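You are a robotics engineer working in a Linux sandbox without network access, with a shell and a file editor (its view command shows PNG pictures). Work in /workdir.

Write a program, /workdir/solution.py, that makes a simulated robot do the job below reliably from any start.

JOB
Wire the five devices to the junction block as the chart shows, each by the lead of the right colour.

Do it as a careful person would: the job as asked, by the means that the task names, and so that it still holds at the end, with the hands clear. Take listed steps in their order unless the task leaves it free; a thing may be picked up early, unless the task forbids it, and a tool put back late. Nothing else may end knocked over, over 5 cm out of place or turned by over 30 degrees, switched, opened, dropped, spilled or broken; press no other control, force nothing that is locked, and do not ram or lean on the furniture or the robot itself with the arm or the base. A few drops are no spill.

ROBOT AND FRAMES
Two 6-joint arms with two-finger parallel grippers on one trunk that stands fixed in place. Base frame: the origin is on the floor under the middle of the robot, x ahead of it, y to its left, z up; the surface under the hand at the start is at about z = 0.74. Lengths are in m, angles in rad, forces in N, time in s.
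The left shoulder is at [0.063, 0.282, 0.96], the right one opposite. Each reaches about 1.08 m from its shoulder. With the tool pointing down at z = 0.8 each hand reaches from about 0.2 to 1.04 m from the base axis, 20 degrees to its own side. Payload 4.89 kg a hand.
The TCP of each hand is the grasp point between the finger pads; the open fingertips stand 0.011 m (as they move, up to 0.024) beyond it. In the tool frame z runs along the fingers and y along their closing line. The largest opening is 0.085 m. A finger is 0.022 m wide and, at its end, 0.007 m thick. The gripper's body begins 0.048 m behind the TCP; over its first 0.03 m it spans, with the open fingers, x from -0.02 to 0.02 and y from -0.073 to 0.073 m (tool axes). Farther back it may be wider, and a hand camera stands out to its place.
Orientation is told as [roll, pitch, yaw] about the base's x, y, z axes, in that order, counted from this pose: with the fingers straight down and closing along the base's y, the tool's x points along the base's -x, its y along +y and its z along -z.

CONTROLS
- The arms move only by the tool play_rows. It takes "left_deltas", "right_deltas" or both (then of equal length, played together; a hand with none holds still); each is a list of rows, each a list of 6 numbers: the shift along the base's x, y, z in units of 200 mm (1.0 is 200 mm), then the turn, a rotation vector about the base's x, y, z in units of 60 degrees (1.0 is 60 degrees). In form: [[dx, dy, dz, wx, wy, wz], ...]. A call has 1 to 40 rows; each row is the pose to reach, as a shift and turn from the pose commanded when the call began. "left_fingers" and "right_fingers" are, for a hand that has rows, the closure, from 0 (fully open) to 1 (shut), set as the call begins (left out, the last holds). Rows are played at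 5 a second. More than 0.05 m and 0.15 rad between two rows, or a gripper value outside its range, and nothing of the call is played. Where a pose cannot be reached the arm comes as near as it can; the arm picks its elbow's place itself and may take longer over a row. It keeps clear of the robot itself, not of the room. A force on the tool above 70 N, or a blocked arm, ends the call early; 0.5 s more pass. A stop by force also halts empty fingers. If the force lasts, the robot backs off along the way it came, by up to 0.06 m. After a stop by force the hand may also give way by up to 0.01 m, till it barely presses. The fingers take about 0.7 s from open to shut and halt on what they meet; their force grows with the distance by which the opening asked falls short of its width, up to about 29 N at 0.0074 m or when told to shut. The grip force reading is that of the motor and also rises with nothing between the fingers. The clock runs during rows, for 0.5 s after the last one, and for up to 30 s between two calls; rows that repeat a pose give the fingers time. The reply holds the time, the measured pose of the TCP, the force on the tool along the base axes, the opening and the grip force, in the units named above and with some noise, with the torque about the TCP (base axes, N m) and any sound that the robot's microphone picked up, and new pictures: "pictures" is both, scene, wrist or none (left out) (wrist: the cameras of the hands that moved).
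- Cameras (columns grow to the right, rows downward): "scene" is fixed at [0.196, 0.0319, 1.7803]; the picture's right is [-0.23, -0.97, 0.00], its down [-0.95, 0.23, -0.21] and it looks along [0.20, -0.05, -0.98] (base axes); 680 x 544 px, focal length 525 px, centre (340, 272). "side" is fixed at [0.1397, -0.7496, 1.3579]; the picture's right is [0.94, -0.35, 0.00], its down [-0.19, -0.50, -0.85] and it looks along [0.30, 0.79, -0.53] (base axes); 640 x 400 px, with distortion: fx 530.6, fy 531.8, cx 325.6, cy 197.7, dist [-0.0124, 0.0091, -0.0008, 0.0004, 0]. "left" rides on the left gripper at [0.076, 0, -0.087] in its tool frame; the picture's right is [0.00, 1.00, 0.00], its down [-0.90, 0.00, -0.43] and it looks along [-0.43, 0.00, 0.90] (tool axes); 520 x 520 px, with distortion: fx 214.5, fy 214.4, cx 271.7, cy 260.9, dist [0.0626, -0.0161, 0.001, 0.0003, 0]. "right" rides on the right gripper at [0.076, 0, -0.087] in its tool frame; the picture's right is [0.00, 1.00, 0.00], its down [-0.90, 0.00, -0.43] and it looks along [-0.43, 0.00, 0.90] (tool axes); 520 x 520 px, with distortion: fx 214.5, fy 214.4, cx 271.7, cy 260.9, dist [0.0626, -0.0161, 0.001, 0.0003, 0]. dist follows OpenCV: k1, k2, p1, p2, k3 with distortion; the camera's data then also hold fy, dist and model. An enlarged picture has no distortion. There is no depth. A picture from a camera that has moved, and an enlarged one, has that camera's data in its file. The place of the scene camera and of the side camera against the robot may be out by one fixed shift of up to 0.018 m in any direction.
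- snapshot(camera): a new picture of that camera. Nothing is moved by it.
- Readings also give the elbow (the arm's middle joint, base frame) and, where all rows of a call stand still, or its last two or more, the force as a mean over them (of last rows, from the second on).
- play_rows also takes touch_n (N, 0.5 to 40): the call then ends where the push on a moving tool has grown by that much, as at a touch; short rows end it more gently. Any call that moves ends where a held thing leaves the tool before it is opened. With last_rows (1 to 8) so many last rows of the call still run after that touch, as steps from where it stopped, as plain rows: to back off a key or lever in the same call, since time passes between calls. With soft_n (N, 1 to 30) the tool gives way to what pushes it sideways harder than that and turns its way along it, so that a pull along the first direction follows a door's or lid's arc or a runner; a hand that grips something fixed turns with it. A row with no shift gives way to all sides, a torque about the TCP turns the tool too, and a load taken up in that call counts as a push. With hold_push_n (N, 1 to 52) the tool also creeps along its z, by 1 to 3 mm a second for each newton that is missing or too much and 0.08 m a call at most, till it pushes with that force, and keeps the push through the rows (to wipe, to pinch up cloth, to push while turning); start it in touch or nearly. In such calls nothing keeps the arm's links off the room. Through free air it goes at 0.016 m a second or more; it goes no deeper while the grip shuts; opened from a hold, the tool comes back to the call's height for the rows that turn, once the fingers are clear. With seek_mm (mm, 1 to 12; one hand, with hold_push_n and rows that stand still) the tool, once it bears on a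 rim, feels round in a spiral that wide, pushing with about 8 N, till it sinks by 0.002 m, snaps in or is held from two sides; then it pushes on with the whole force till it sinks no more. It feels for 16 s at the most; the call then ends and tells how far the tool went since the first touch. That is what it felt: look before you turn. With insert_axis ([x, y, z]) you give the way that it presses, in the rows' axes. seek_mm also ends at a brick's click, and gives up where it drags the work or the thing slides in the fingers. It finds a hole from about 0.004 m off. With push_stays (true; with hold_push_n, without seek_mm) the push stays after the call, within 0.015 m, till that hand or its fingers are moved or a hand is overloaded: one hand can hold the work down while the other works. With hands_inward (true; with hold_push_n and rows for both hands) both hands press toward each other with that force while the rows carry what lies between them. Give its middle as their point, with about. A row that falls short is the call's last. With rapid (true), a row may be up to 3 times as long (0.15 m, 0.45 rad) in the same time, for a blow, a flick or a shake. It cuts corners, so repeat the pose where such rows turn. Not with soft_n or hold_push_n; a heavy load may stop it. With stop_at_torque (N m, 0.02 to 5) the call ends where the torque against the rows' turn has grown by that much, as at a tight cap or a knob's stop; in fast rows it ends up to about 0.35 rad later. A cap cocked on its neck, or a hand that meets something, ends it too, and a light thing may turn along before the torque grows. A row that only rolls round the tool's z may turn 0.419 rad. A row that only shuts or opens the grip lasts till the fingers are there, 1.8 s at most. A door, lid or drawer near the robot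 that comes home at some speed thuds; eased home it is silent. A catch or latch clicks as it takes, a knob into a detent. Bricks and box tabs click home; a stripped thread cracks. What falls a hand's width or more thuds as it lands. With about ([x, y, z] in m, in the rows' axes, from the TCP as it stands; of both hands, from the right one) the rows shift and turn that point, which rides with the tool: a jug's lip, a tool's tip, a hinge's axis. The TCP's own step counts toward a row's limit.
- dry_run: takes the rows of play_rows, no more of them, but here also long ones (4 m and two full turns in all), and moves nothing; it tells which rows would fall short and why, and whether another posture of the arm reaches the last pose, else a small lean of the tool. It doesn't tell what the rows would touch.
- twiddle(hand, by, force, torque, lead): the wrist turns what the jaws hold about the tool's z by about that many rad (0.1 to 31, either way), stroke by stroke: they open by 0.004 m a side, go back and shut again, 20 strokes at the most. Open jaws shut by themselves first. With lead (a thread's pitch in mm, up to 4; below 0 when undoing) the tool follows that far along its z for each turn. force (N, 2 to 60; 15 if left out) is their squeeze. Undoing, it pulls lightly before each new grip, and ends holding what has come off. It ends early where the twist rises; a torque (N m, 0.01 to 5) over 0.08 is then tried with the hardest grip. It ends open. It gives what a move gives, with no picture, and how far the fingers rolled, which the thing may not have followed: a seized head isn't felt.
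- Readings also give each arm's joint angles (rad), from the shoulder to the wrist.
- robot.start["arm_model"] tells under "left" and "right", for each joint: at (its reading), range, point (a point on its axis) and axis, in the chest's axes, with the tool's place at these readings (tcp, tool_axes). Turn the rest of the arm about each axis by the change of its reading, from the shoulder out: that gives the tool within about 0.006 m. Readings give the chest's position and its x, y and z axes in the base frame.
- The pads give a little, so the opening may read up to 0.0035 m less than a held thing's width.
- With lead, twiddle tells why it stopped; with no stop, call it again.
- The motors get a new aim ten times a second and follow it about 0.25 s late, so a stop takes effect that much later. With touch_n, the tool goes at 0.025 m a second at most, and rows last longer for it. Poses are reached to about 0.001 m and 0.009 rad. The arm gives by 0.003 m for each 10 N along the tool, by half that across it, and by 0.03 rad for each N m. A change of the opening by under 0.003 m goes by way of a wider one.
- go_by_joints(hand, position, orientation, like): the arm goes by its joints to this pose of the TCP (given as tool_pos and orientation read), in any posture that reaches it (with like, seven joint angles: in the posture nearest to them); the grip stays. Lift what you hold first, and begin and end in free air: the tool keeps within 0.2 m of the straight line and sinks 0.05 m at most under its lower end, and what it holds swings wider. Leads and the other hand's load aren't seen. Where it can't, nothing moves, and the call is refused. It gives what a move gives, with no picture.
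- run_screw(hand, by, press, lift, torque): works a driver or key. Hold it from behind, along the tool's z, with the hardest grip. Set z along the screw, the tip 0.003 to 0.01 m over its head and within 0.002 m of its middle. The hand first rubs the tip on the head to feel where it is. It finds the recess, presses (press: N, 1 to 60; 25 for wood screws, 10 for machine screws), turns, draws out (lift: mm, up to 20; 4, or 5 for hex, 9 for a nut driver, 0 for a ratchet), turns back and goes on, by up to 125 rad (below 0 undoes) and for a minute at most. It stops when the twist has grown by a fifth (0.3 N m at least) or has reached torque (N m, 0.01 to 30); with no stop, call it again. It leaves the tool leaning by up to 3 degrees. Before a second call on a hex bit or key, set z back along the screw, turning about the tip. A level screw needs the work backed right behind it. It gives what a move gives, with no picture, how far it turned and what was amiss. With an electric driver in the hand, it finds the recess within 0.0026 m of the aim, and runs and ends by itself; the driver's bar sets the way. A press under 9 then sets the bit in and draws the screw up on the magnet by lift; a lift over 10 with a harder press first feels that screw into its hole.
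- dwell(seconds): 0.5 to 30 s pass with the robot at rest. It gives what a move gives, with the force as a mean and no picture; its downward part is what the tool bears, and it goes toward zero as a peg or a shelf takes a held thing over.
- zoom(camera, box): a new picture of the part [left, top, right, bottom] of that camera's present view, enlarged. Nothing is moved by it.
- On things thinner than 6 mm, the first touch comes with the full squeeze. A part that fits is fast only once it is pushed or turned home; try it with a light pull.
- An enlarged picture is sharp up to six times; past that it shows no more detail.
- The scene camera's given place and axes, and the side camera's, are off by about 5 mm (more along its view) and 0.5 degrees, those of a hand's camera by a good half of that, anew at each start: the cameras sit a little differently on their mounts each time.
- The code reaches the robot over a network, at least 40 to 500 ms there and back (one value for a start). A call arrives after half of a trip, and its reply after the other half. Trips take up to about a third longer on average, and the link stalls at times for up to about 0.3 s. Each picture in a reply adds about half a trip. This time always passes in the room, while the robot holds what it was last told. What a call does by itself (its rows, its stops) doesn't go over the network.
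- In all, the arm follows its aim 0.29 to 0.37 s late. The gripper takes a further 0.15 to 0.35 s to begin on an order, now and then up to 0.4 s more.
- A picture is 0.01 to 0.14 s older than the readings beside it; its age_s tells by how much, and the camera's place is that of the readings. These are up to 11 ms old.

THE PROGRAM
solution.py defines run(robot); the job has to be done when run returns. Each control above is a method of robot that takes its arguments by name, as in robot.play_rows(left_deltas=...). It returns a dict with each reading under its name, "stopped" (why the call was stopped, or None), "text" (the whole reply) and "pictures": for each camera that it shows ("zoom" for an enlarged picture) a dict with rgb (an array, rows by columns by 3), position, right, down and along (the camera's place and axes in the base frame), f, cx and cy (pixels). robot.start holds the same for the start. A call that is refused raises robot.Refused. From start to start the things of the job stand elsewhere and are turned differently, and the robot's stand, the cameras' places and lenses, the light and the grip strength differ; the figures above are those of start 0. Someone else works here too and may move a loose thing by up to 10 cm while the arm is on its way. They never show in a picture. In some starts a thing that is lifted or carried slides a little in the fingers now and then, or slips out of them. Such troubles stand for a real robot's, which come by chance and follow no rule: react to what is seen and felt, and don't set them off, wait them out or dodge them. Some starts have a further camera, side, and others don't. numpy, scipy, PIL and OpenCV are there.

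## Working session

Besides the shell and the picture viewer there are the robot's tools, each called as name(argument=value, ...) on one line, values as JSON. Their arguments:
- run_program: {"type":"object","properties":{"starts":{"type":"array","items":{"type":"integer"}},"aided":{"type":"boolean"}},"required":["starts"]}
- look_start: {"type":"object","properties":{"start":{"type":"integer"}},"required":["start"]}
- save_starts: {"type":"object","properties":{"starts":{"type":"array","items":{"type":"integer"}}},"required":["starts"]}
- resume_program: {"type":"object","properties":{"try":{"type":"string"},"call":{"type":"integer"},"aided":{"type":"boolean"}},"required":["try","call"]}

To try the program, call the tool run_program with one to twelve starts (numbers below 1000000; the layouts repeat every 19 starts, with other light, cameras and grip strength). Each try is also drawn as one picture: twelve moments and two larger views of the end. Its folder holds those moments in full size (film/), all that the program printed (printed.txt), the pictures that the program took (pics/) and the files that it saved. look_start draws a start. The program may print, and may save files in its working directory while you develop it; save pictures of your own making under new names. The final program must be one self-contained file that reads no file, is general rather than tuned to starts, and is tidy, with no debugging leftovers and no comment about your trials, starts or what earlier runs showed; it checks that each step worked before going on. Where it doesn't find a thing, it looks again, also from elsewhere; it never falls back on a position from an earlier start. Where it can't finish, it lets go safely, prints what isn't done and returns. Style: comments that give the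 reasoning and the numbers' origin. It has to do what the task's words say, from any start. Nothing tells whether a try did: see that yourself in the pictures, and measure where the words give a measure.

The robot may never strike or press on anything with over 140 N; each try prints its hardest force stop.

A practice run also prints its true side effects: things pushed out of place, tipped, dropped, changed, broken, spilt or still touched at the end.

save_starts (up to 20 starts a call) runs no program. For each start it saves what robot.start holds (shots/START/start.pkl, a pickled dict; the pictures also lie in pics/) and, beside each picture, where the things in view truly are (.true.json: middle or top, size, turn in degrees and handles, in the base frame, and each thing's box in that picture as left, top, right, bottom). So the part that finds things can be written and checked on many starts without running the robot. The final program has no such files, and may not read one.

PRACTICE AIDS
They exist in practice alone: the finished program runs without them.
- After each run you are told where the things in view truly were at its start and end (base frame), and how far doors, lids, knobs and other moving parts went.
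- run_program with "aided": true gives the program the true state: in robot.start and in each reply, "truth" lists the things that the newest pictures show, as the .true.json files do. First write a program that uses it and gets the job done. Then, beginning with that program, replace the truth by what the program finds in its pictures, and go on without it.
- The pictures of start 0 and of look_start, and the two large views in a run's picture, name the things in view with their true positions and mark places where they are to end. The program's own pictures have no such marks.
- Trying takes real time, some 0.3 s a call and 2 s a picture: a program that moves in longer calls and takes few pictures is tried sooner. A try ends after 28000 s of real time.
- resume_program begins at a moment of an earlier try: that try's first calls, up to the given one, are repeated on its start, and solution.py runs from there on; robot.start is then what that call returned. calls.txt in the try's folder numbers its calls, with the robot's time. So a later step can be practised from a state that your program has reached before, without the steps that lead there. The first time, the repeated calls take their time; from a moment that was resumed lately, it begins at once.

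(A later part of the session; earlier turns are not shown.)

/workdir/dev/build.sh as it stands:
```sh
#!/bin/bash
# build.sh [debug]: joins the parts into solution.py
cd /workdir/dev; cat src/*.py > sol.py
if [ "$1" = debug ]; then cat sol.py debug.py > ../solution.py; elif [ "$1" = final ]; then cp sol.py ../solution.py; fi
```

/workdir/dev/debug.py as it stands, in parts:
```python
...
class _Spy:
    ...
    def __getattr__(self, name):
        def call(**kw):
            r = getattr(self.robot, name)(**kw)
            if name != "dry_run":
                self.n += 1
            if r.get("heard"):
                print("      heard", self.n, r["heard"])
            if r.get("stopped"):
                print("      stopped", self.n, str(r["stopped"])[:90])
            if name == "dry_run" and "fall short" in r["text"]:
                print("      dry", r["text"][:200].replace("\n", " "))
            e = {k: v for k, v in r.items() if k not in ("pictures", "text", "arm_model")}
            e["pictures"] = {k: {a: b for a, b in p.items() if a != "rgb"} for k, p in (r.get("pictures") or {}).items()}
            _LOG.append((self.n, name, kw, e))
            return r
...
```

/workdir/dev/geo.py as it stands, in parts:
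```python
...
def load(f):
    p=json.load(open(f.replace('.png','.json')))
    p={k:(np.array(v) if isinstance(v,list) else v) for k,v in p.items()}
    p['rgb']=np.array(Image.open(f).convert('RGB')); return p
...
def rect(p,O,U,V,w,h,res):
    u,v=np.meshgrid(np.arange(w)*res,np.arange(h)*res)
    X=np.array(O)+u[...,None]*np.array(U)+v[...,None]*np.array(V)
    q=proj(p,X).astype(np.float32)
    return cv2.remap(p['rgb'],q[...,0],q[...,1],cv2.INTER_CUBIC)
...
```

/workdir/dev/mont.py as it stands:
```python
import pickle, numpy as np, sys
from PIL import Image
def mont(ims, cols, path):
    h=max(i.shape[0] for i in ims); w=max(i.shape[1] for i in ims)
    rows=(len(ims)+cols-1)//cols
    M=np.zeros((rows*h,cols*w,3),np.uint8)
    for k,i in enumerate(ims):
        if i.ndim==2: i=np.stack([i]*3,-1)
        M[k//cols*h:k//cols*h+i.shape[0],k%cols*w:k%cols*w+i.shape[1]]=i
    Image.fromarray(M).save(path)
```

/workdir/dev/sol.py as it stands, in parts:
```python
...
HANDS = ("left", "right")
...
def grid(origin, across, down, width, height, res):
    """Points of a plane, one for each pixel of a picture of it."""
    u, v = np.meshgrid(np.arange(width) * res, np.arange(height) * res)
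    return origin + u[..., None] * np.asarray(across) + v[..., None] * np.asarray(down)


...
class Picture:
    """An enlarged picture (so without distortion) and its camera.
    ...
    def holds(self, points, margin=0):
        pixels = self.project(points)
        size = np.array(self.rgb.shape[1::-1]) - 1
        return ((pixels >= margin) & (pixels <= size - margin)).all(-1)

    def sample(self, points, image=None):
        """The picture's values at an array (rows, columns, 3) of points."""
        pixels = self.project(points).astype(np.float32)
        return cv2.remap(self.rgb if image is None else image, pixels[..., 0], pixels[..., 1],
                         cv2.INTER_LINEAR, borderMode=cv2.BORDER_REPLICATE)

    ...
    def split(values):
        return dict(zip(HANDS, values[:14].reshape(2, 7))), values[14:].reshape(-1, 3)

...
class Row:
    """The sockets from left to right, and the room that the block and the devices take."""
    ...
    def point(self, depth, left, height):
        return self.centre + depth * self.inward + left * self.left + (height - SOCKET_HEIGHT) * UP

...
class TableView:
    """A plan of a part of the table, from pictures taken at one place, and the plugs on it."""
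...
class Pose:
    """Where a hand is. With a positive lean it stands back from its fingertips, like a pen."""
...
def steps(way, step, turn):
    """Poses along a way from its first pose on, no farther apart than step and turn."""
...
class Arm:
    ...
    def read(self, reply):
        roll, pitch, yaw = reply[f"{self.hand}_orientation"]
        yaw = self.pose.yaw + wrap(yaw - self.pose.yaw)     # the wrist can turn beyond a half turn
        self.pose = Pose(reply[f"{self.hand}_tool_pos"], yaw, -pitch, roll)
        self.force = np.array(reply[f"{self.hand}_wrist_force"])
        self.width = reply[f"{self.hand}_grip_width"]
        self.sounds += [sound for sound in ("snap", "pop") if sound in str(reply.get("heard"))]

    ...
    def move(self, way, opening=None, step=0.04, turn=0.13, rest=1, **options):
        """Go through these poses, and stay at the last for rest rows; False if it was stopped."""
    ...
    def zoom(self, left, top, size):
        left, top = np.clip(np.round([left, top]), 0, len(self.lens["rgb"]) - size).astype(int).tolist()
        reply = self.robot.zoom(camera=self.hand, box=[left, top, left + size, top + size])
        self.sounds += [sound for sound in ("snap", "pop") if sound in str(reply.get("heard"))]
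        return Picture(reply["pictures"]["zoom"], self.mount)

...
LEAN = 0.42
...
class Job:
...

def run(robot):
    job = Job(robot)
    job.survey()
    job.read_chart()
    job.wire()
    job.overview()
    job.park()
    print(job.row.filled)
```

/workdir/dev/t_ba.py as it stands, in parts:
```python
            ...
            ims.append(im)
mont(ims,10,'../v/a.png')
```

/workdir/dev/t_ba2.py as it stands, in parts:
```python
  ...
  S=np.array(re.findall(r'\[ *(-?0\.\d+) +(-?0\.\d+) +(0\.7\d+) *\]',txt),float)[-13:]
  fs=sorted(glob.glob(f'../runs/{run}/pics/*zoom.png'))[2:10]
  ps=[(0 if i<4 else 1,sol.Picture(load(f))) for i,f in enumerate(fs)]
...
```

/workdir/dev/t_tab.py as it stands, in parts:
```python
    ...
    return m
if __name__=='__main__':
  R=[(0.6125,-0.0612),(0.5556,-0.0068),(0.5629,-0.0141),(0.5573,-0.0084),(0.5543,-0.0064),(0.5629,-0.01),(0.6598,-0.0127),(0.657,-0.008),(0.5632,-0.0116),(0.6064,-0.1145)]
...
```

View /workdir/runs/011_start6/film.png

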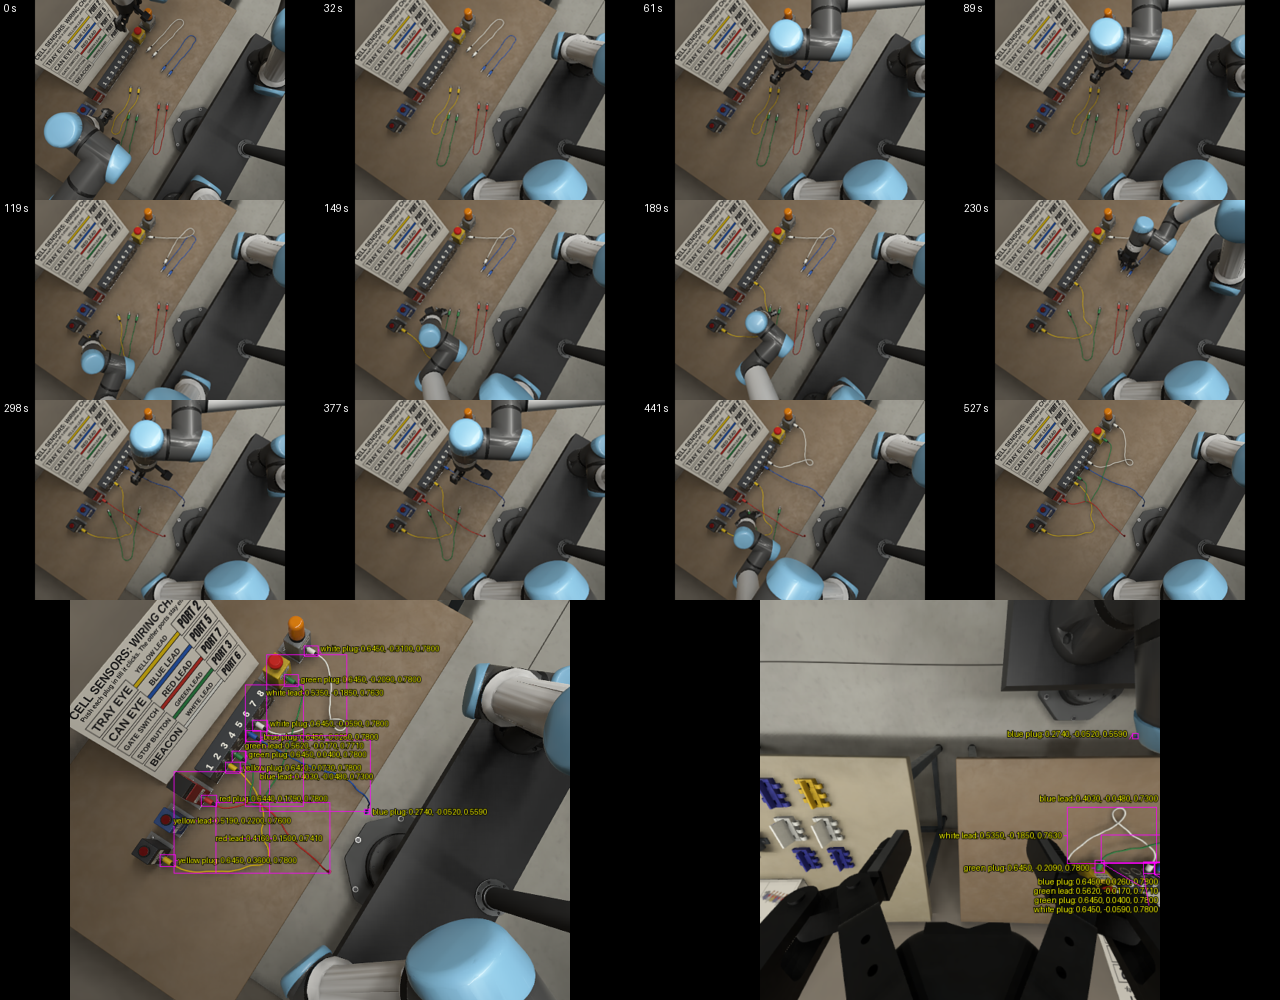

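```bash
cd /workdir/dev && sed -i 's/            if name != "dry_run":\n                self.n += 1//' debug.py && python3 - <<'EOF'
s=open('debug.py').read()
s=s.replace('''            if name != "dry_run":
                self.n += 1
''','''            self.n += 1
''')
open('debug.py','w').write(s)
EOF
cat > rl.py <<'EOF'
"""run log access"""
from geo import *
import sol,sys
np.set_printoptions(precision=4,suppress=True,linewidth=200)
class Run:
    def __init__(s,name):
        s.dir=glob.glob(f'../runs/{name}')[0]
        d=pickle.load(open(s.dir+'/log.pkl','rb'));s.log=d['log'];s.mounts=d['mounts'];s.sockets=d['sockets']
        s.row=sol.Row(s.sockets,3) if s.sockets is not None else None
        fs=sorted(glob.glob(s.dir+'/pics/*zoom.png'),key=lambda f:int(f.split('/')[-1].split('_')[0]))
        z=[e for e in s.log if e[1]=='zoom']
        s.z=[dict(n=i+1,file=f,kw=e[2],r=e[3],size=e[2]['box'][2]-e[2]['box'][0]) for f,(i,e) in zip(fs,[(i,e) for i,e in enumerate(s.log) if e[1]=='zoom'])]
    def pic(s,z): return sol.Picture(load(z['file']),s.mounts.get(z['kw']['camera'],np.zeros(7)))
    def overviews(s):
        o=[z for z in s.z[10:] if z['size']==280]
        return list(zip(o[::2],o[1::2]))
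    def view(s,pair):
        m=s.row.point(-0.2,0,0)
        return sol.TableView([s.pic(z) for z in pair],s.row,m-[0.24,0.55,0],m+[0.24,0.55,0],0.001)
def plan(im): return np.ascontiguousarray(np.clip(im,0,255).astype(np.uint8).transpose(1,0,2)[::-1,::-1])
if __name__=='__main__':
    R=Run(sys.argv[1]);ims=[]
    ov=R.overviews();sel=[int(a) for a in sys.argv[2:]] or range(min(len(ov),15))
    for i in sel:
        pair=ov[i]
        m=R.row.point(-0.2,0,0)
        pts=sol.grid(m+[0.23,0.5,0.004],(0,-1,0),(-1,0,0),625,290,0.0016)
        im=np.zeros((290,625,3),np.uint8)
        for z in pair:
            p=R.pic(z);h=p.holds(pts,1);im[h]=np.clip(p.sample(pts)[h]*1.3,0,255)
        cv2.putText(im,f"{i} n={pair[0]['n']}",(4,280),0,0.55,(0,255,0),1);ims.append(im)
    mont(ims,3,'../v/a.png')
EOF
python3 rl.py 011_start6 0 1 2 3 4 5 6 13 14 15 16 17
```

```text
(no output)
```

View /workdir/v/a.png

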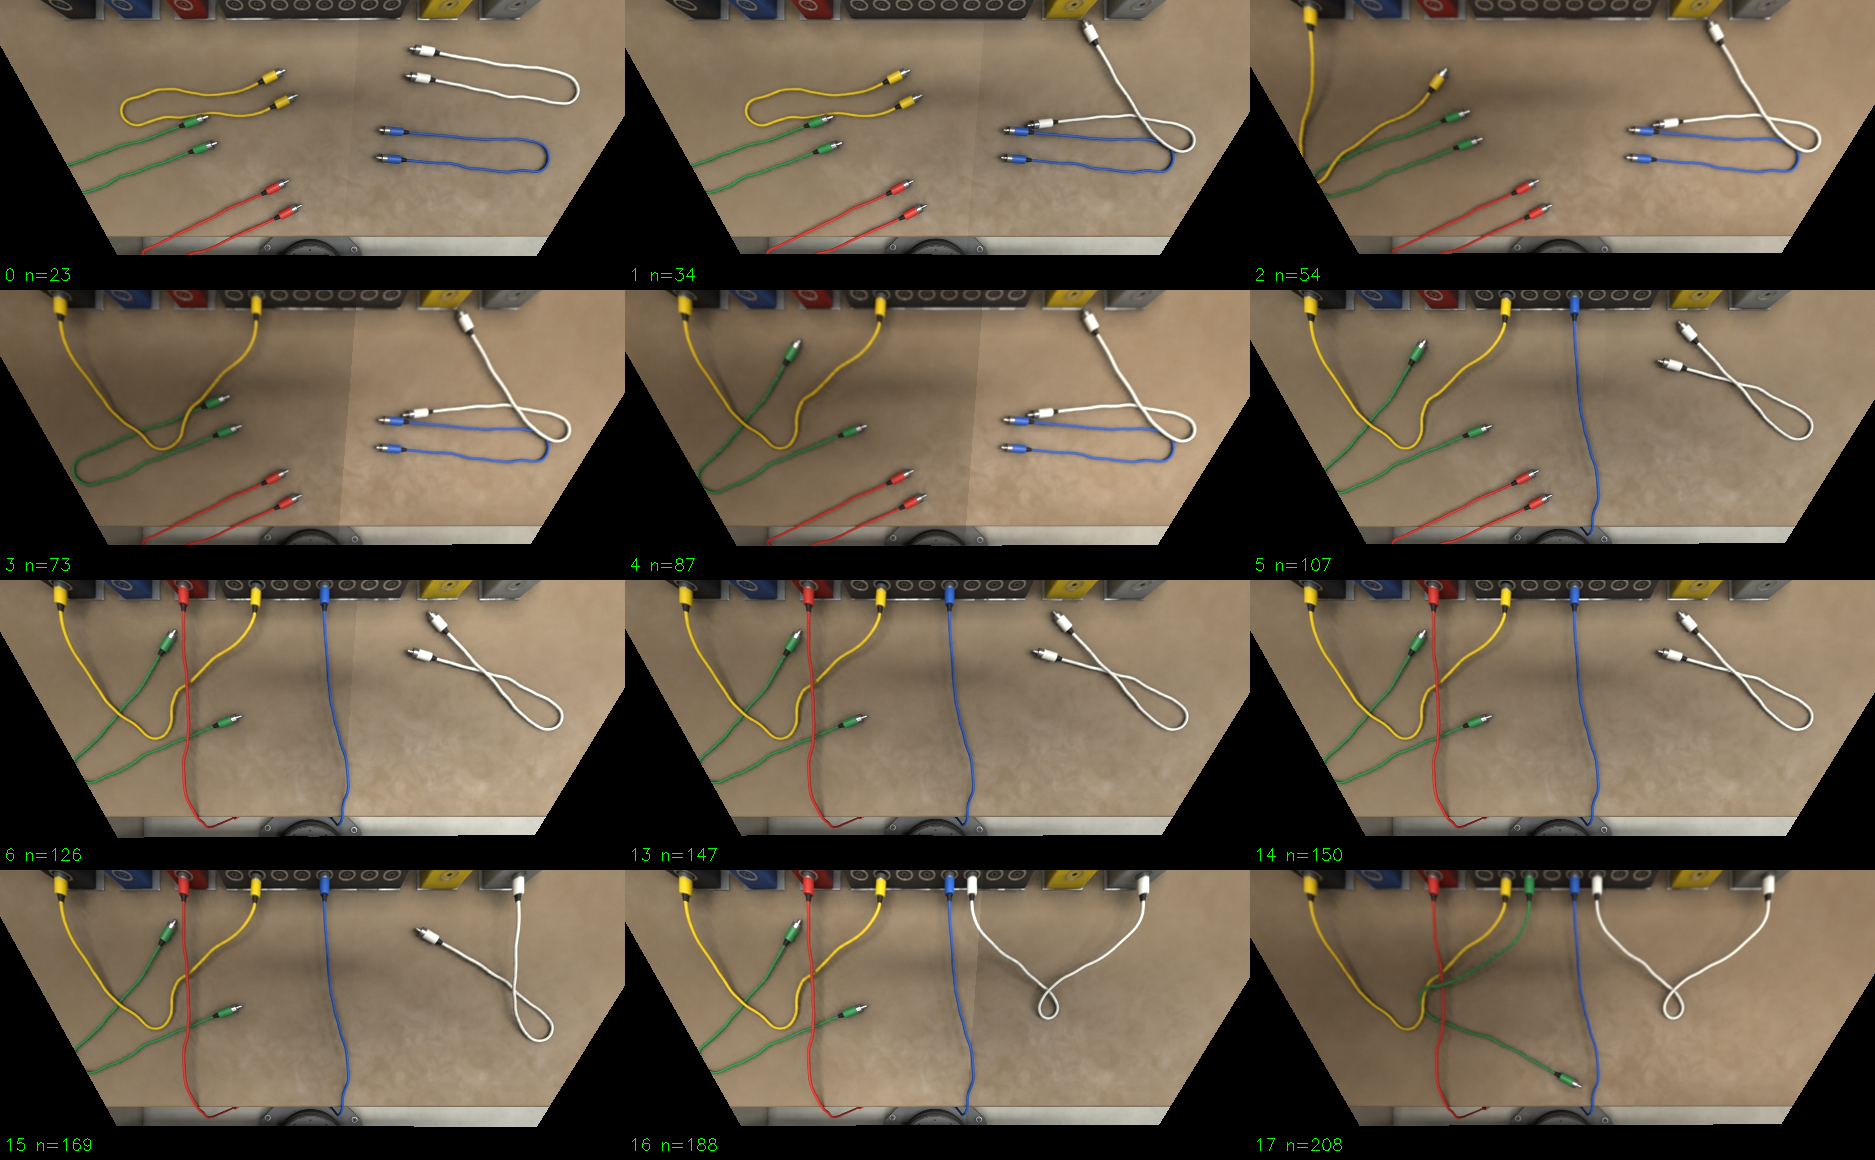

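```bash
cd /workdir/dev && cat > mkexp.py <<'EOF'
"""mkexp.py RUN HAND FILLED_DICT body.py : solution.py that resumes with the run's row and mounts"""
import sys,pickle,glob,subprocess,json
run,hand,filled,body=sys.argv[1:5]
d=pickle.load(open(f'../runs/{run}/log.pkl','rb'))
lens={h:{k:v for k,v in json.load(open(f'../runs/{run}/pics/000_{h}.json')).items() if k in('f','cx','cy')} for h in('left','right')}
subprocess.run(['./build.sh'])
s=open('sol.py').read()+f'''

def run(robot):
    robot.start=dict(robot.start);robot.start["pictures"]={{h:dict(v,rgb=np.zeros((520,520,3))) for h,v in {lens}.items()}}
    job=Job(robot);job.row=row=Row(np.array({d['sockets'].tolist()}),3);row.filled={filled}
    for a in job.arms: a.mount=np.array({ {h:m.tolist() for h,m in d['mounts'].items()} }[a.hand])
    job.arm=arm=job.arms[HANDS.index("{hand}")]
    job.wiring={{c:sorted((dv,row.ports[p-1])) for dv,c,p in zip(row.devices,("yellow","blue","red","green","white"),(2,5,7,3,6))}}
'''+''.join('    '+l for l in open(body))+open('debug.py').read()
open('../solution.py','w').write(s)
EOF
sed -n 86,125p ../runs/011_start6/calls.txt | tr '\n' ';'; python3 - <<'EOF'
import pickle
d=pickle.load(open('../runs/011_start6/log.pkl','rb'))
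for i,e in enumerate(d['log']):
    if 88<=i+1<=124: print(i+1,e[1],{k:(len(v) if 'deltas' in k else v) for k,v in e[2].items()},e[3].get('clock'),e[3].get('right_tool_pos'),e[3].get('right_orientation'),e[3].get('left_tool_pos'))
EOF
```

```text
86 209.0 s play_rows;87 209.3 s zoom;88 209.7 s zoom;89 216.2 s play_rows;90 216.5 s dry_run;91 221.4 s play_rows;92 221.7 s zoom;93 225.5 s play_rows;94 226.8 s play_rows;95 230.3 s play_rows;96 232.8 s play_rows;97 233.0 s zoom;98 234.7 s play_rows;99 238.4 s play_rows;100 240.4 s play_rows;101 240.7 s zoom;102 246.7 s play_rows;103 248.1 s play_rows;104 251.0 s play_rows;105 252.7 s play_rows;106 256.6 s play_rows;107 256.9 s zoom;108 257.3 s zoom;109 259.4 s dry_run;110 262.9 s play_rows;111 263.2 s zoom;112 266.6 s play_rows;113 268.0 s play_rows;114 271.7 s play_rows;115 274.2 s play_rows;116 274.5 s zoom;117 276.4 s play_rows;118 279.5 s play_rows;119 281.4 s play_rows;120 281.6 s zoom;121 287.7 s play_rows;122 289.0 s play_rows;123 291.6 s play_rows;124 293.3 s play_rows;125 297.4 s play_rows;88 zoom {'camera': 'left', 'box': [240, 15, 520, 295]} None None None None
89 play_rows {'left_deltas': 19, 'left_fingers': 0.0} 216.2 [0.2999, -0.619, 1.0983] [0.0, 0.004, 0.007] [0.3021, 0.6206, 1.0994]
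90 dry_run {'right_deltas': 5} None None None None
91 play_rows {'right_deltas': 20, 'right_fingers': 0.0} 221.4 [0.4837, -0.0666, 0.9491] [0.002, -0.002, 1.506] [0.3022, 0.6206, 1.0993]
92 zoom {'camera': 'right', 'box': [207, 95, 337, 225]} None None None None
93 play_rows {'right_deltas': 7, 'right_fingers': 0.7058823529411764} 225.5 [0.4779, -0.1462, 0.8176] [-0.002, -0.417, 1.476] [0.3024, 0.6204, 1.0993]
94 play_rows {'right_deltas': 2} 226.8 [0.477, -0.1478, 0.7881] [-0.002, -0.417, 1.474] [0.3021, 0.6205, 1.0993]
95 play_rows {'right_deltas': 13, 'touch_n': 4} 230.3 [0.4789, -0.1493, 0.7674] [0.002, -0.422, 1.468] [0.3022, 0.6205, 1.0993]
96 play_rows {'right_deltas': 6, 'right_fingers': 1.0} 232.8 [0.4789, -0.1493, 0.7676] [0.002, -0.422, 1.468] [0.3022, 0.6205, 1.0993]
97 zoom {'camera': 'right', 'box': [220, 235, 325, 340]} None None None None
98 play_rows {'right_deltas': 3} 234.7 [0.4795, -0.1492, 0.8284] [0.002, -0.422, 1.468] [0.3022, 0.6205, 1.0993]
99 play_rows {'right_deltas': 14} 238.4 [0.5724, -0.0268, 0.8298] [-0.002, -0.419, 0.0] [0.302, 0.6206, 1.0994]
100 play_rows {'right_deltas': 5} 240.4 [0.6153, -0.0262, 0.8009] [0.0, -0.422, 0.0] [0.3022, 0.6205, 1.0993]
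101 zoom {'camera': 'right', 'box': [220, 235, 325, 340]} None None None None
102 play_rows {'right_deltas': 25, 'touch_n': 15} 246.7 [0.6329, -0.0262, 0.8008] [-0.003, -0.414, -0.001] [0.3018, 0.6204, 1.0995]
103 play_rows {'right_deltas': 2} 248.1 [0.6328, -0.0262, 0.8006] [-0.002, -0.419, -0.002] [0.3021, 0.6205, 1.0994]
104 play_rows {'right_deltas': 6, 'right_fingers': 0.7176470588235294} 251.0 [0.6328, -0.0262, 0.8006] [-0.002, -0.419, -0.002] [0.3022, 0.6205, 1.0993]
105 play_rows {'right_deltas': 4} 252.7 [0.6085, -0.0267, 0.8549] [0.0, -0.421, 0.005] [0.3022, 0.6205, 1.0993]
106 play_rows {'right_deltas': 11, 'right_fingers': 0.0} 256.6 [0.4895, -0.009, 1.0796] [0.0, -0.105, 0.002] [0.3022, 0.6205, 1.0993]
107 zoom {'camera': 'right', 'box': [0, 15, 280, 295]} None None None None
108 zoom {'camera': 'right', 'box': [240, 15, 520, 295]} None None None None
109 dry_run {'right_deltas': 5} None None None None
110 play_rows {'right_deltas': 13, 'right_fingers': 0.0} 262.9 [0.4224, -0.0157, 0.9503] [-0.004, 0.0, -1.114] [0.3022, 0.6205, 1.0994]
111 zoom {'camera': 'right', 'box': [207, 94, 337, 224]} None None None None
112 play_rows {'right_deltas': 7, 'right_fingers': 0.7058823529411764} 266.6 [0.3875, 0.0605, 0.8175] [0.003, -0.416, -1.099] [0.3022, 0.6206, 1.0993]
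113 play_rows {'right_deltas': 2} 268.0 [0.3868, 0.0588, 0.7893] [-0.002, -0.417, -1.1] [0.3021, 0.6205, 1.0994]
114 play_rows {'right_deltas': 14, 'touch_n': 4} 271.7 [0.3846, 0.0588, 0.7662] [0.0, -0.426, -1.1] [0.3022, 0.6205, 1.0993]
115 play_rows {'right_deltas': 6, 'right_fingers': 1.0} 274.2 [0.3846, 0.0589, 0.7665] [0.0, -0.426, -1.1] [0.3022, 0.6205, 1.0993]
116 zoom {'camera': 'right', 'box': [220, 235, 325, 340]} None None None None
117 play_rows {'right_deltas': 4} 276.4 [0.3844, 0.0587, 0.8269] [0.0, -0.424, -1.1] [0.3022, 0.6205, 1.0993]
118 play_rows {'right_deltas': 11} 279.5 [0.5734, 0.1806, 0.8287] [-0.002, -0.421, 0.004] [0.3022, 0.6205, 1.0993]
119 play_rows {'right_deltas': 5} 281.4 [0.6154, 0.1804, 0.8001] [0.009, -0.419, -0.002] [0.3022, 0.6206, 1.0993]
120 zoom {'camera': 'right', 'box': [220, 235, 325, 340]} None None None None
121 play_rows {'right_deltas': 25, 'touch_n': 15} 287.7 [0.6343, 0.1804, 0.7997] [-0.004, -0.416, 0.003] [0.3019, 0.6205, 1.0994]
122 play_rows {'right_deltas': 2} 289.0 [0.6342, 0.1802, 0.7996] [0.0, -0.419, 0.004] [0.3021, 0.6206, 1.0993]
123 play_rows {'right_deltas': 6, 'right_fingers': 0.7176470588235294} 291.6 [0.6348, 0.18, 0.7993] [0.0, -0.419, -0.005] [0.3022, 0.6205, 1.0993]
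124 play_rows {'right_deltas': 4} 293.3 [0.6113, 0.1799, 0.8551] [0.0, -0.419, -0.005] [0.3021, 0.6205, 1.0993]
```

```bash
cd /workdir/dev && cat > x.py <<'EOF'
way=steps([arm.pose,Pose([0.5724,-0.0268,0.8298],0,LEAN)],1,0.25)+[Pose([0.6153,-0.0262,0.8009],0,LEAN)]
for p in way:
    arm.move([p],rest=0)
    robot.snapshot(camera="scene")
robot.dwell(seconds=3)
robot.snapshot(camera="scene")
EOF
python3 mkexp.py 011_start6 right "{0:'yellow',4:'yellow'}" x.py
python3 - <<'EOF'
import pickle,numpy as np
np.set_printoptions(precision=1,suppress=True,linewidth=200)
d=pickle.load(open('../runs/011_start6/log.pkl','rb'))
for h in ('right',):
    c=None
    for i,e in enumerate(d['log']):
        if e[1]=='play_rows' and h+'_deltas' in e[2]:
            m=np.array(e[3][h+'_tool_pos']);dl=np.array(e[2][h+'_deltas'][-1][:3])*0.2
            if c is None or e[3]['stopped']: c=m;print('sync')
            else: c=c+dl
            if 85<i<200:print(i+1,'delta',dl*1000,'err',(m-c)*1000,len(e[2][h+'_deltas']))
EOF
```

```text
sync
91 delta [ 183.6  554.4 -148.5] err [-0.1 -1.1 -1.4] 20
93 delta [  -5.6  -81.9 -132.1] err [-0.3  1.2 -0.8] 7
94 delta [  0.2  -2.3 -28.6] err [-1.5  1.9 -1.6] 2
95 delta [  1.1  -0.7 -21.1] err [-0.7  1.  -1.2] 13
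96 delta [0. 0. 0.] err [-0.7  1.  -1. ] 6
98 delta [ 0.  0. 60.] err [-0.1  1.1 -0.2] 3
99 delta [ 93.3 123.    2.2] err [-0.5  0.5 -1.1] 14
100 delta [ 42.4   0.7 -29.2] err [-0.1  0.4 -0.8] 5
102 delta [22.5  0.1 -0.3] err [-5.   0.4 -0.6] 25
103 delta [-4. -0.  0.] err [-1.1  0.4 -0.8] 2
104 delta [0. 0. 0.] err [-1.1  0.4 -0.8] 6
105 delta [-24.4   0.2  54.8] err [-1.  -0.3 -1.3] 4
106 delta [-119.2   17.   225. ] err [-0.8  0.4 -1.6] 11
110 delta [ -66.9   -6.5 -129.7] err [-1.   0.2 -1.2] 13
112 delta [ -36.3   75.  -133.3] err [ 0.3  1.4 -0.7] 7
113 delta [ -1.4  -1.2 -28.5] err [ 1.   0.9 -0.4] 2
114 delta [ -0.7   0.5 -22.3] err [-0.5  0.5 -1.2] 14
115 delta [0. 0. 0.] err [-0.5  0.6 -0.9] 6
117 delta [ 0.  0. 60.] err [-0.7  0.4 -0.5] 4
118 delta [188.8 121.6   2.6] err [-0.5  0.7 -1.3] 11
119 delta [ 41.8  -0.3 -29.2] err [-0.3  0.8 -0.8] 5
121 delta [22.8 -0.1 -0.6] err [-4.2  0.8 -0.6] 25
122 delta [-2.8 -0.   0. ] err [-1.5  0.6 -0.7] 2
123 delta [0. 0. 0.] err [-0.9  0.4 -1. ] 6
124 delta [-24.4   0.1  54.8] err [ 0.   0.2 -0. ] 4
125 delta [-122.  -189.6  224.8] err [-1.9  1.2 -2.8] 12
128 delta [ 2.  -1.   2.8] err [-0.8  1.1 -2.5] 5
131 delta [-1.1  0.1 -0.3] err [-1.2  1.4 -2.3] 5
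134 delta [ 0.4 -0.3 -0.2] err [-0.2  1.3 -1.2] 5
137 delta [-1.   0.1 -1. ] err [ 0.2  0.6 -1.1] 5
140 delta [-0.3  0.7 -0.1] err [ 0.   0.6 -1.6] 5
143 delta [ 0.2 -0.   0.5] err [-0.7  0.6 -1.4] 5
146 delta [ 0.7 -0.  -0.2] err [-0.   0.5 -1. ] 5
149 delta [-0.6  0.1 -0.4] err [-0.1  1.3 -0.9] 5
153 delta [ 186.  -149.8 -130.1] err [-1.5 -1.9 -1.8] 11
155 delta [ -59.8  -53.2 -131.9] err [-1.9  1.5 -1.1] 7
156 delta [  0.3  -3.4 -28.7] err [-2.   1.2 -0.3] 2
157 delta [  0.1   0.3 -22.8] err [-0.3  0.6 -0.8] 14
158 delta [0. 0. 0.] err [-0.3  0.5 -0.6] 6
160 delta [ 0.  0. 60.] err [-1.2  1.5 -1.2] 3
161 delta [-40.4 -95.1   3.5] err [ 0.2  2.1 -1.4] 8
162 delta [ 40.6  -0.5 -29.8] err [-0.2  1.4  0.2] 5
164 delta [23.5  0.7 -1.7] err [-4.8  1.4  0.3] 26
165 delta [-3.9 -0.   0. ] err [-1.   1.5 -0. ] 2
166 delta [0. 0. 0.] err [-1.2  1.5 -1.1] 6
167 delta [-24.6  -0.1  54.7] err [-1.   0.6 -0.8] 4
168 delta [-120.8  301.1  226.5] err [-1.1  0.2 -0.5] 14
172 delta [ 128.1 -118.5 -130.2] err [-2.3  0.2 -2.3] 13
174 delta [ -37.3  -75.1 -131.1] err [-0.7 -0.6 -1.8] 10
175 delta [ -1.6   0.8 -28.5] err [-0.1 -0.3 -1.6] 2
176 delta [ -0.6  -0.2 -22.2] err [-0.2  0.7 -1.7] 14
177 delta [0. 0. 0.] err [-0.1  0.7 -1.7] 6
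179 delta [ 0.  0. 60.] err [-0.1  0.7 -3.3] 3
180 delta [ -4.3 143.6   4.6] err [-1.2  0.4 -1.4] 11
181 delta [ 43.1   0.3 -31.9] err [-2.   0.4 -0.2] 5
sync
183 delta [23.8 -0.  -1.2] err [0. 0. 0.] 26
184 delta [-0. -0.  0.] err [-0.2  0.1 -0.2] 2
185 delta [0. 0. 0.] err [-0.2  0.1 -0.2] 6
186 delta [-24.6   0.4  54.7] err [-0.8 -0.2  0.4] 4
187 delta [-119.2   49.3  225.3] err [-1.1  1.3 -1.3] 11
190 delta [-189.  -611.8   21.8] err [-2.2  1.2 -1.3] 19
```

resume_program(try="011_start6", call=98, aided=true)

```text
start 6: the program ran to its end; ended at 244 s after 16 calls; force stops 0; side effects: ey blue lead b is still touched; picture: runs/012_start6/film.png
truly, at the start (base frame, m): yellow lead middle [0.522, 0.185, 0.743]; yellow plug middle [0.528, 0.037, 0.747], turned 159.0 degrees; yellow plug middle [0.567, 0.056, 0.747], turned 58.0 degrees; blue lead middle [0.446, -0.279, 0.743]; blue plug middle [0.436, -0.134, 0.747], turned 17.0 degrees; blue plug middle [0.48, -0.137, 0.747], turned 47.0 degrees; red lead middle [0.311, 0.17, 0.734]; red plug middle [0.352, 0.03, 0.747], turned -153.0 degrees; red plug middle [0.391, 0.05, 0.747], turned -153.0 degrees; green lead middle [0.427, 0.308, 0.743]; green plug middle [0.454, 0.165, 0.747], turned 137.0 degrees; green plug middle [0.496, 0.18, 0.747], turned 81.0 degrees; white lead middle [0.563, -0.325, 0.743]; white plug middle [0.565, -0.18, 0.747], turned 131.0 degrees; white plug middle [0.608, -0.186, 0.747], turned 23.0 degrees; wiring chart middle [0.86, -0.009, 0.873], turned -92.0 degrees
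truly, at the end (base frame, m): yellow lead middle [0.493, 0.32, 0.752]; yellow plug middle [0.596, 0.185, 0.747], turned 122.0 degrees; yellow plug middle [0.645, 0.36, 0.78], turned 100.0 degrees; blue lead middle [0.479, -0.11, 0.751]; blue plug middle [0.386, 0.02, 0.747], turned 17.0 degrees; blue plug middle [0.627, -0.025, 0.781], turned 70.0 degrees; red lead middle [0.311, 0.17, 0.734]; red plug middle [0.352, 0.03, 0.747], turned -153.0 degrees; red plug middle [0.391, 0.05, 0.747], turned -153.0 degrees; green lead middle [0.405, 0.294, 0.743]; green plug middle [0.455, 0.156, 0.747], turned -164.0 degrees; green plug middle [0.471, 0.169, 0.747], turned 106.0 degrees; white lead middle [0.519, -0.351, 0.745]; white plug middle [0.621, -0.253, 0.748], turned -113.0 degrees; white plug middle [0.642, -0.279, 0.747], turned -110.0 degrees; wiring chart middle [0.86, -0.009, 0.873], turned -92.0 degrees
```

```bash
cd /workdir/dev && cat > scenes.py <<'EOF'
from geo import *
import sol,sys
fs=sorted(glob.glob(f'../runs/{sys.argv[1]}*/pics/*scene.png'))
fs=[f for f in fs if '000_' not in f]
ims=[]
for f in fs:
    im=rect(load(f),[0.72,0.5,0.745],(0,-1,0),(-1,0,0),625,330,0.0016).copy()
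    cv2.putText(im,f.split('/')[-1],(4,320),0,0.55,(0,255,0),1);ims.append(im)
mont(ims,3,'../v/a.png')
EOF
python3 scenes.py 012
```

```text
(no output)
```

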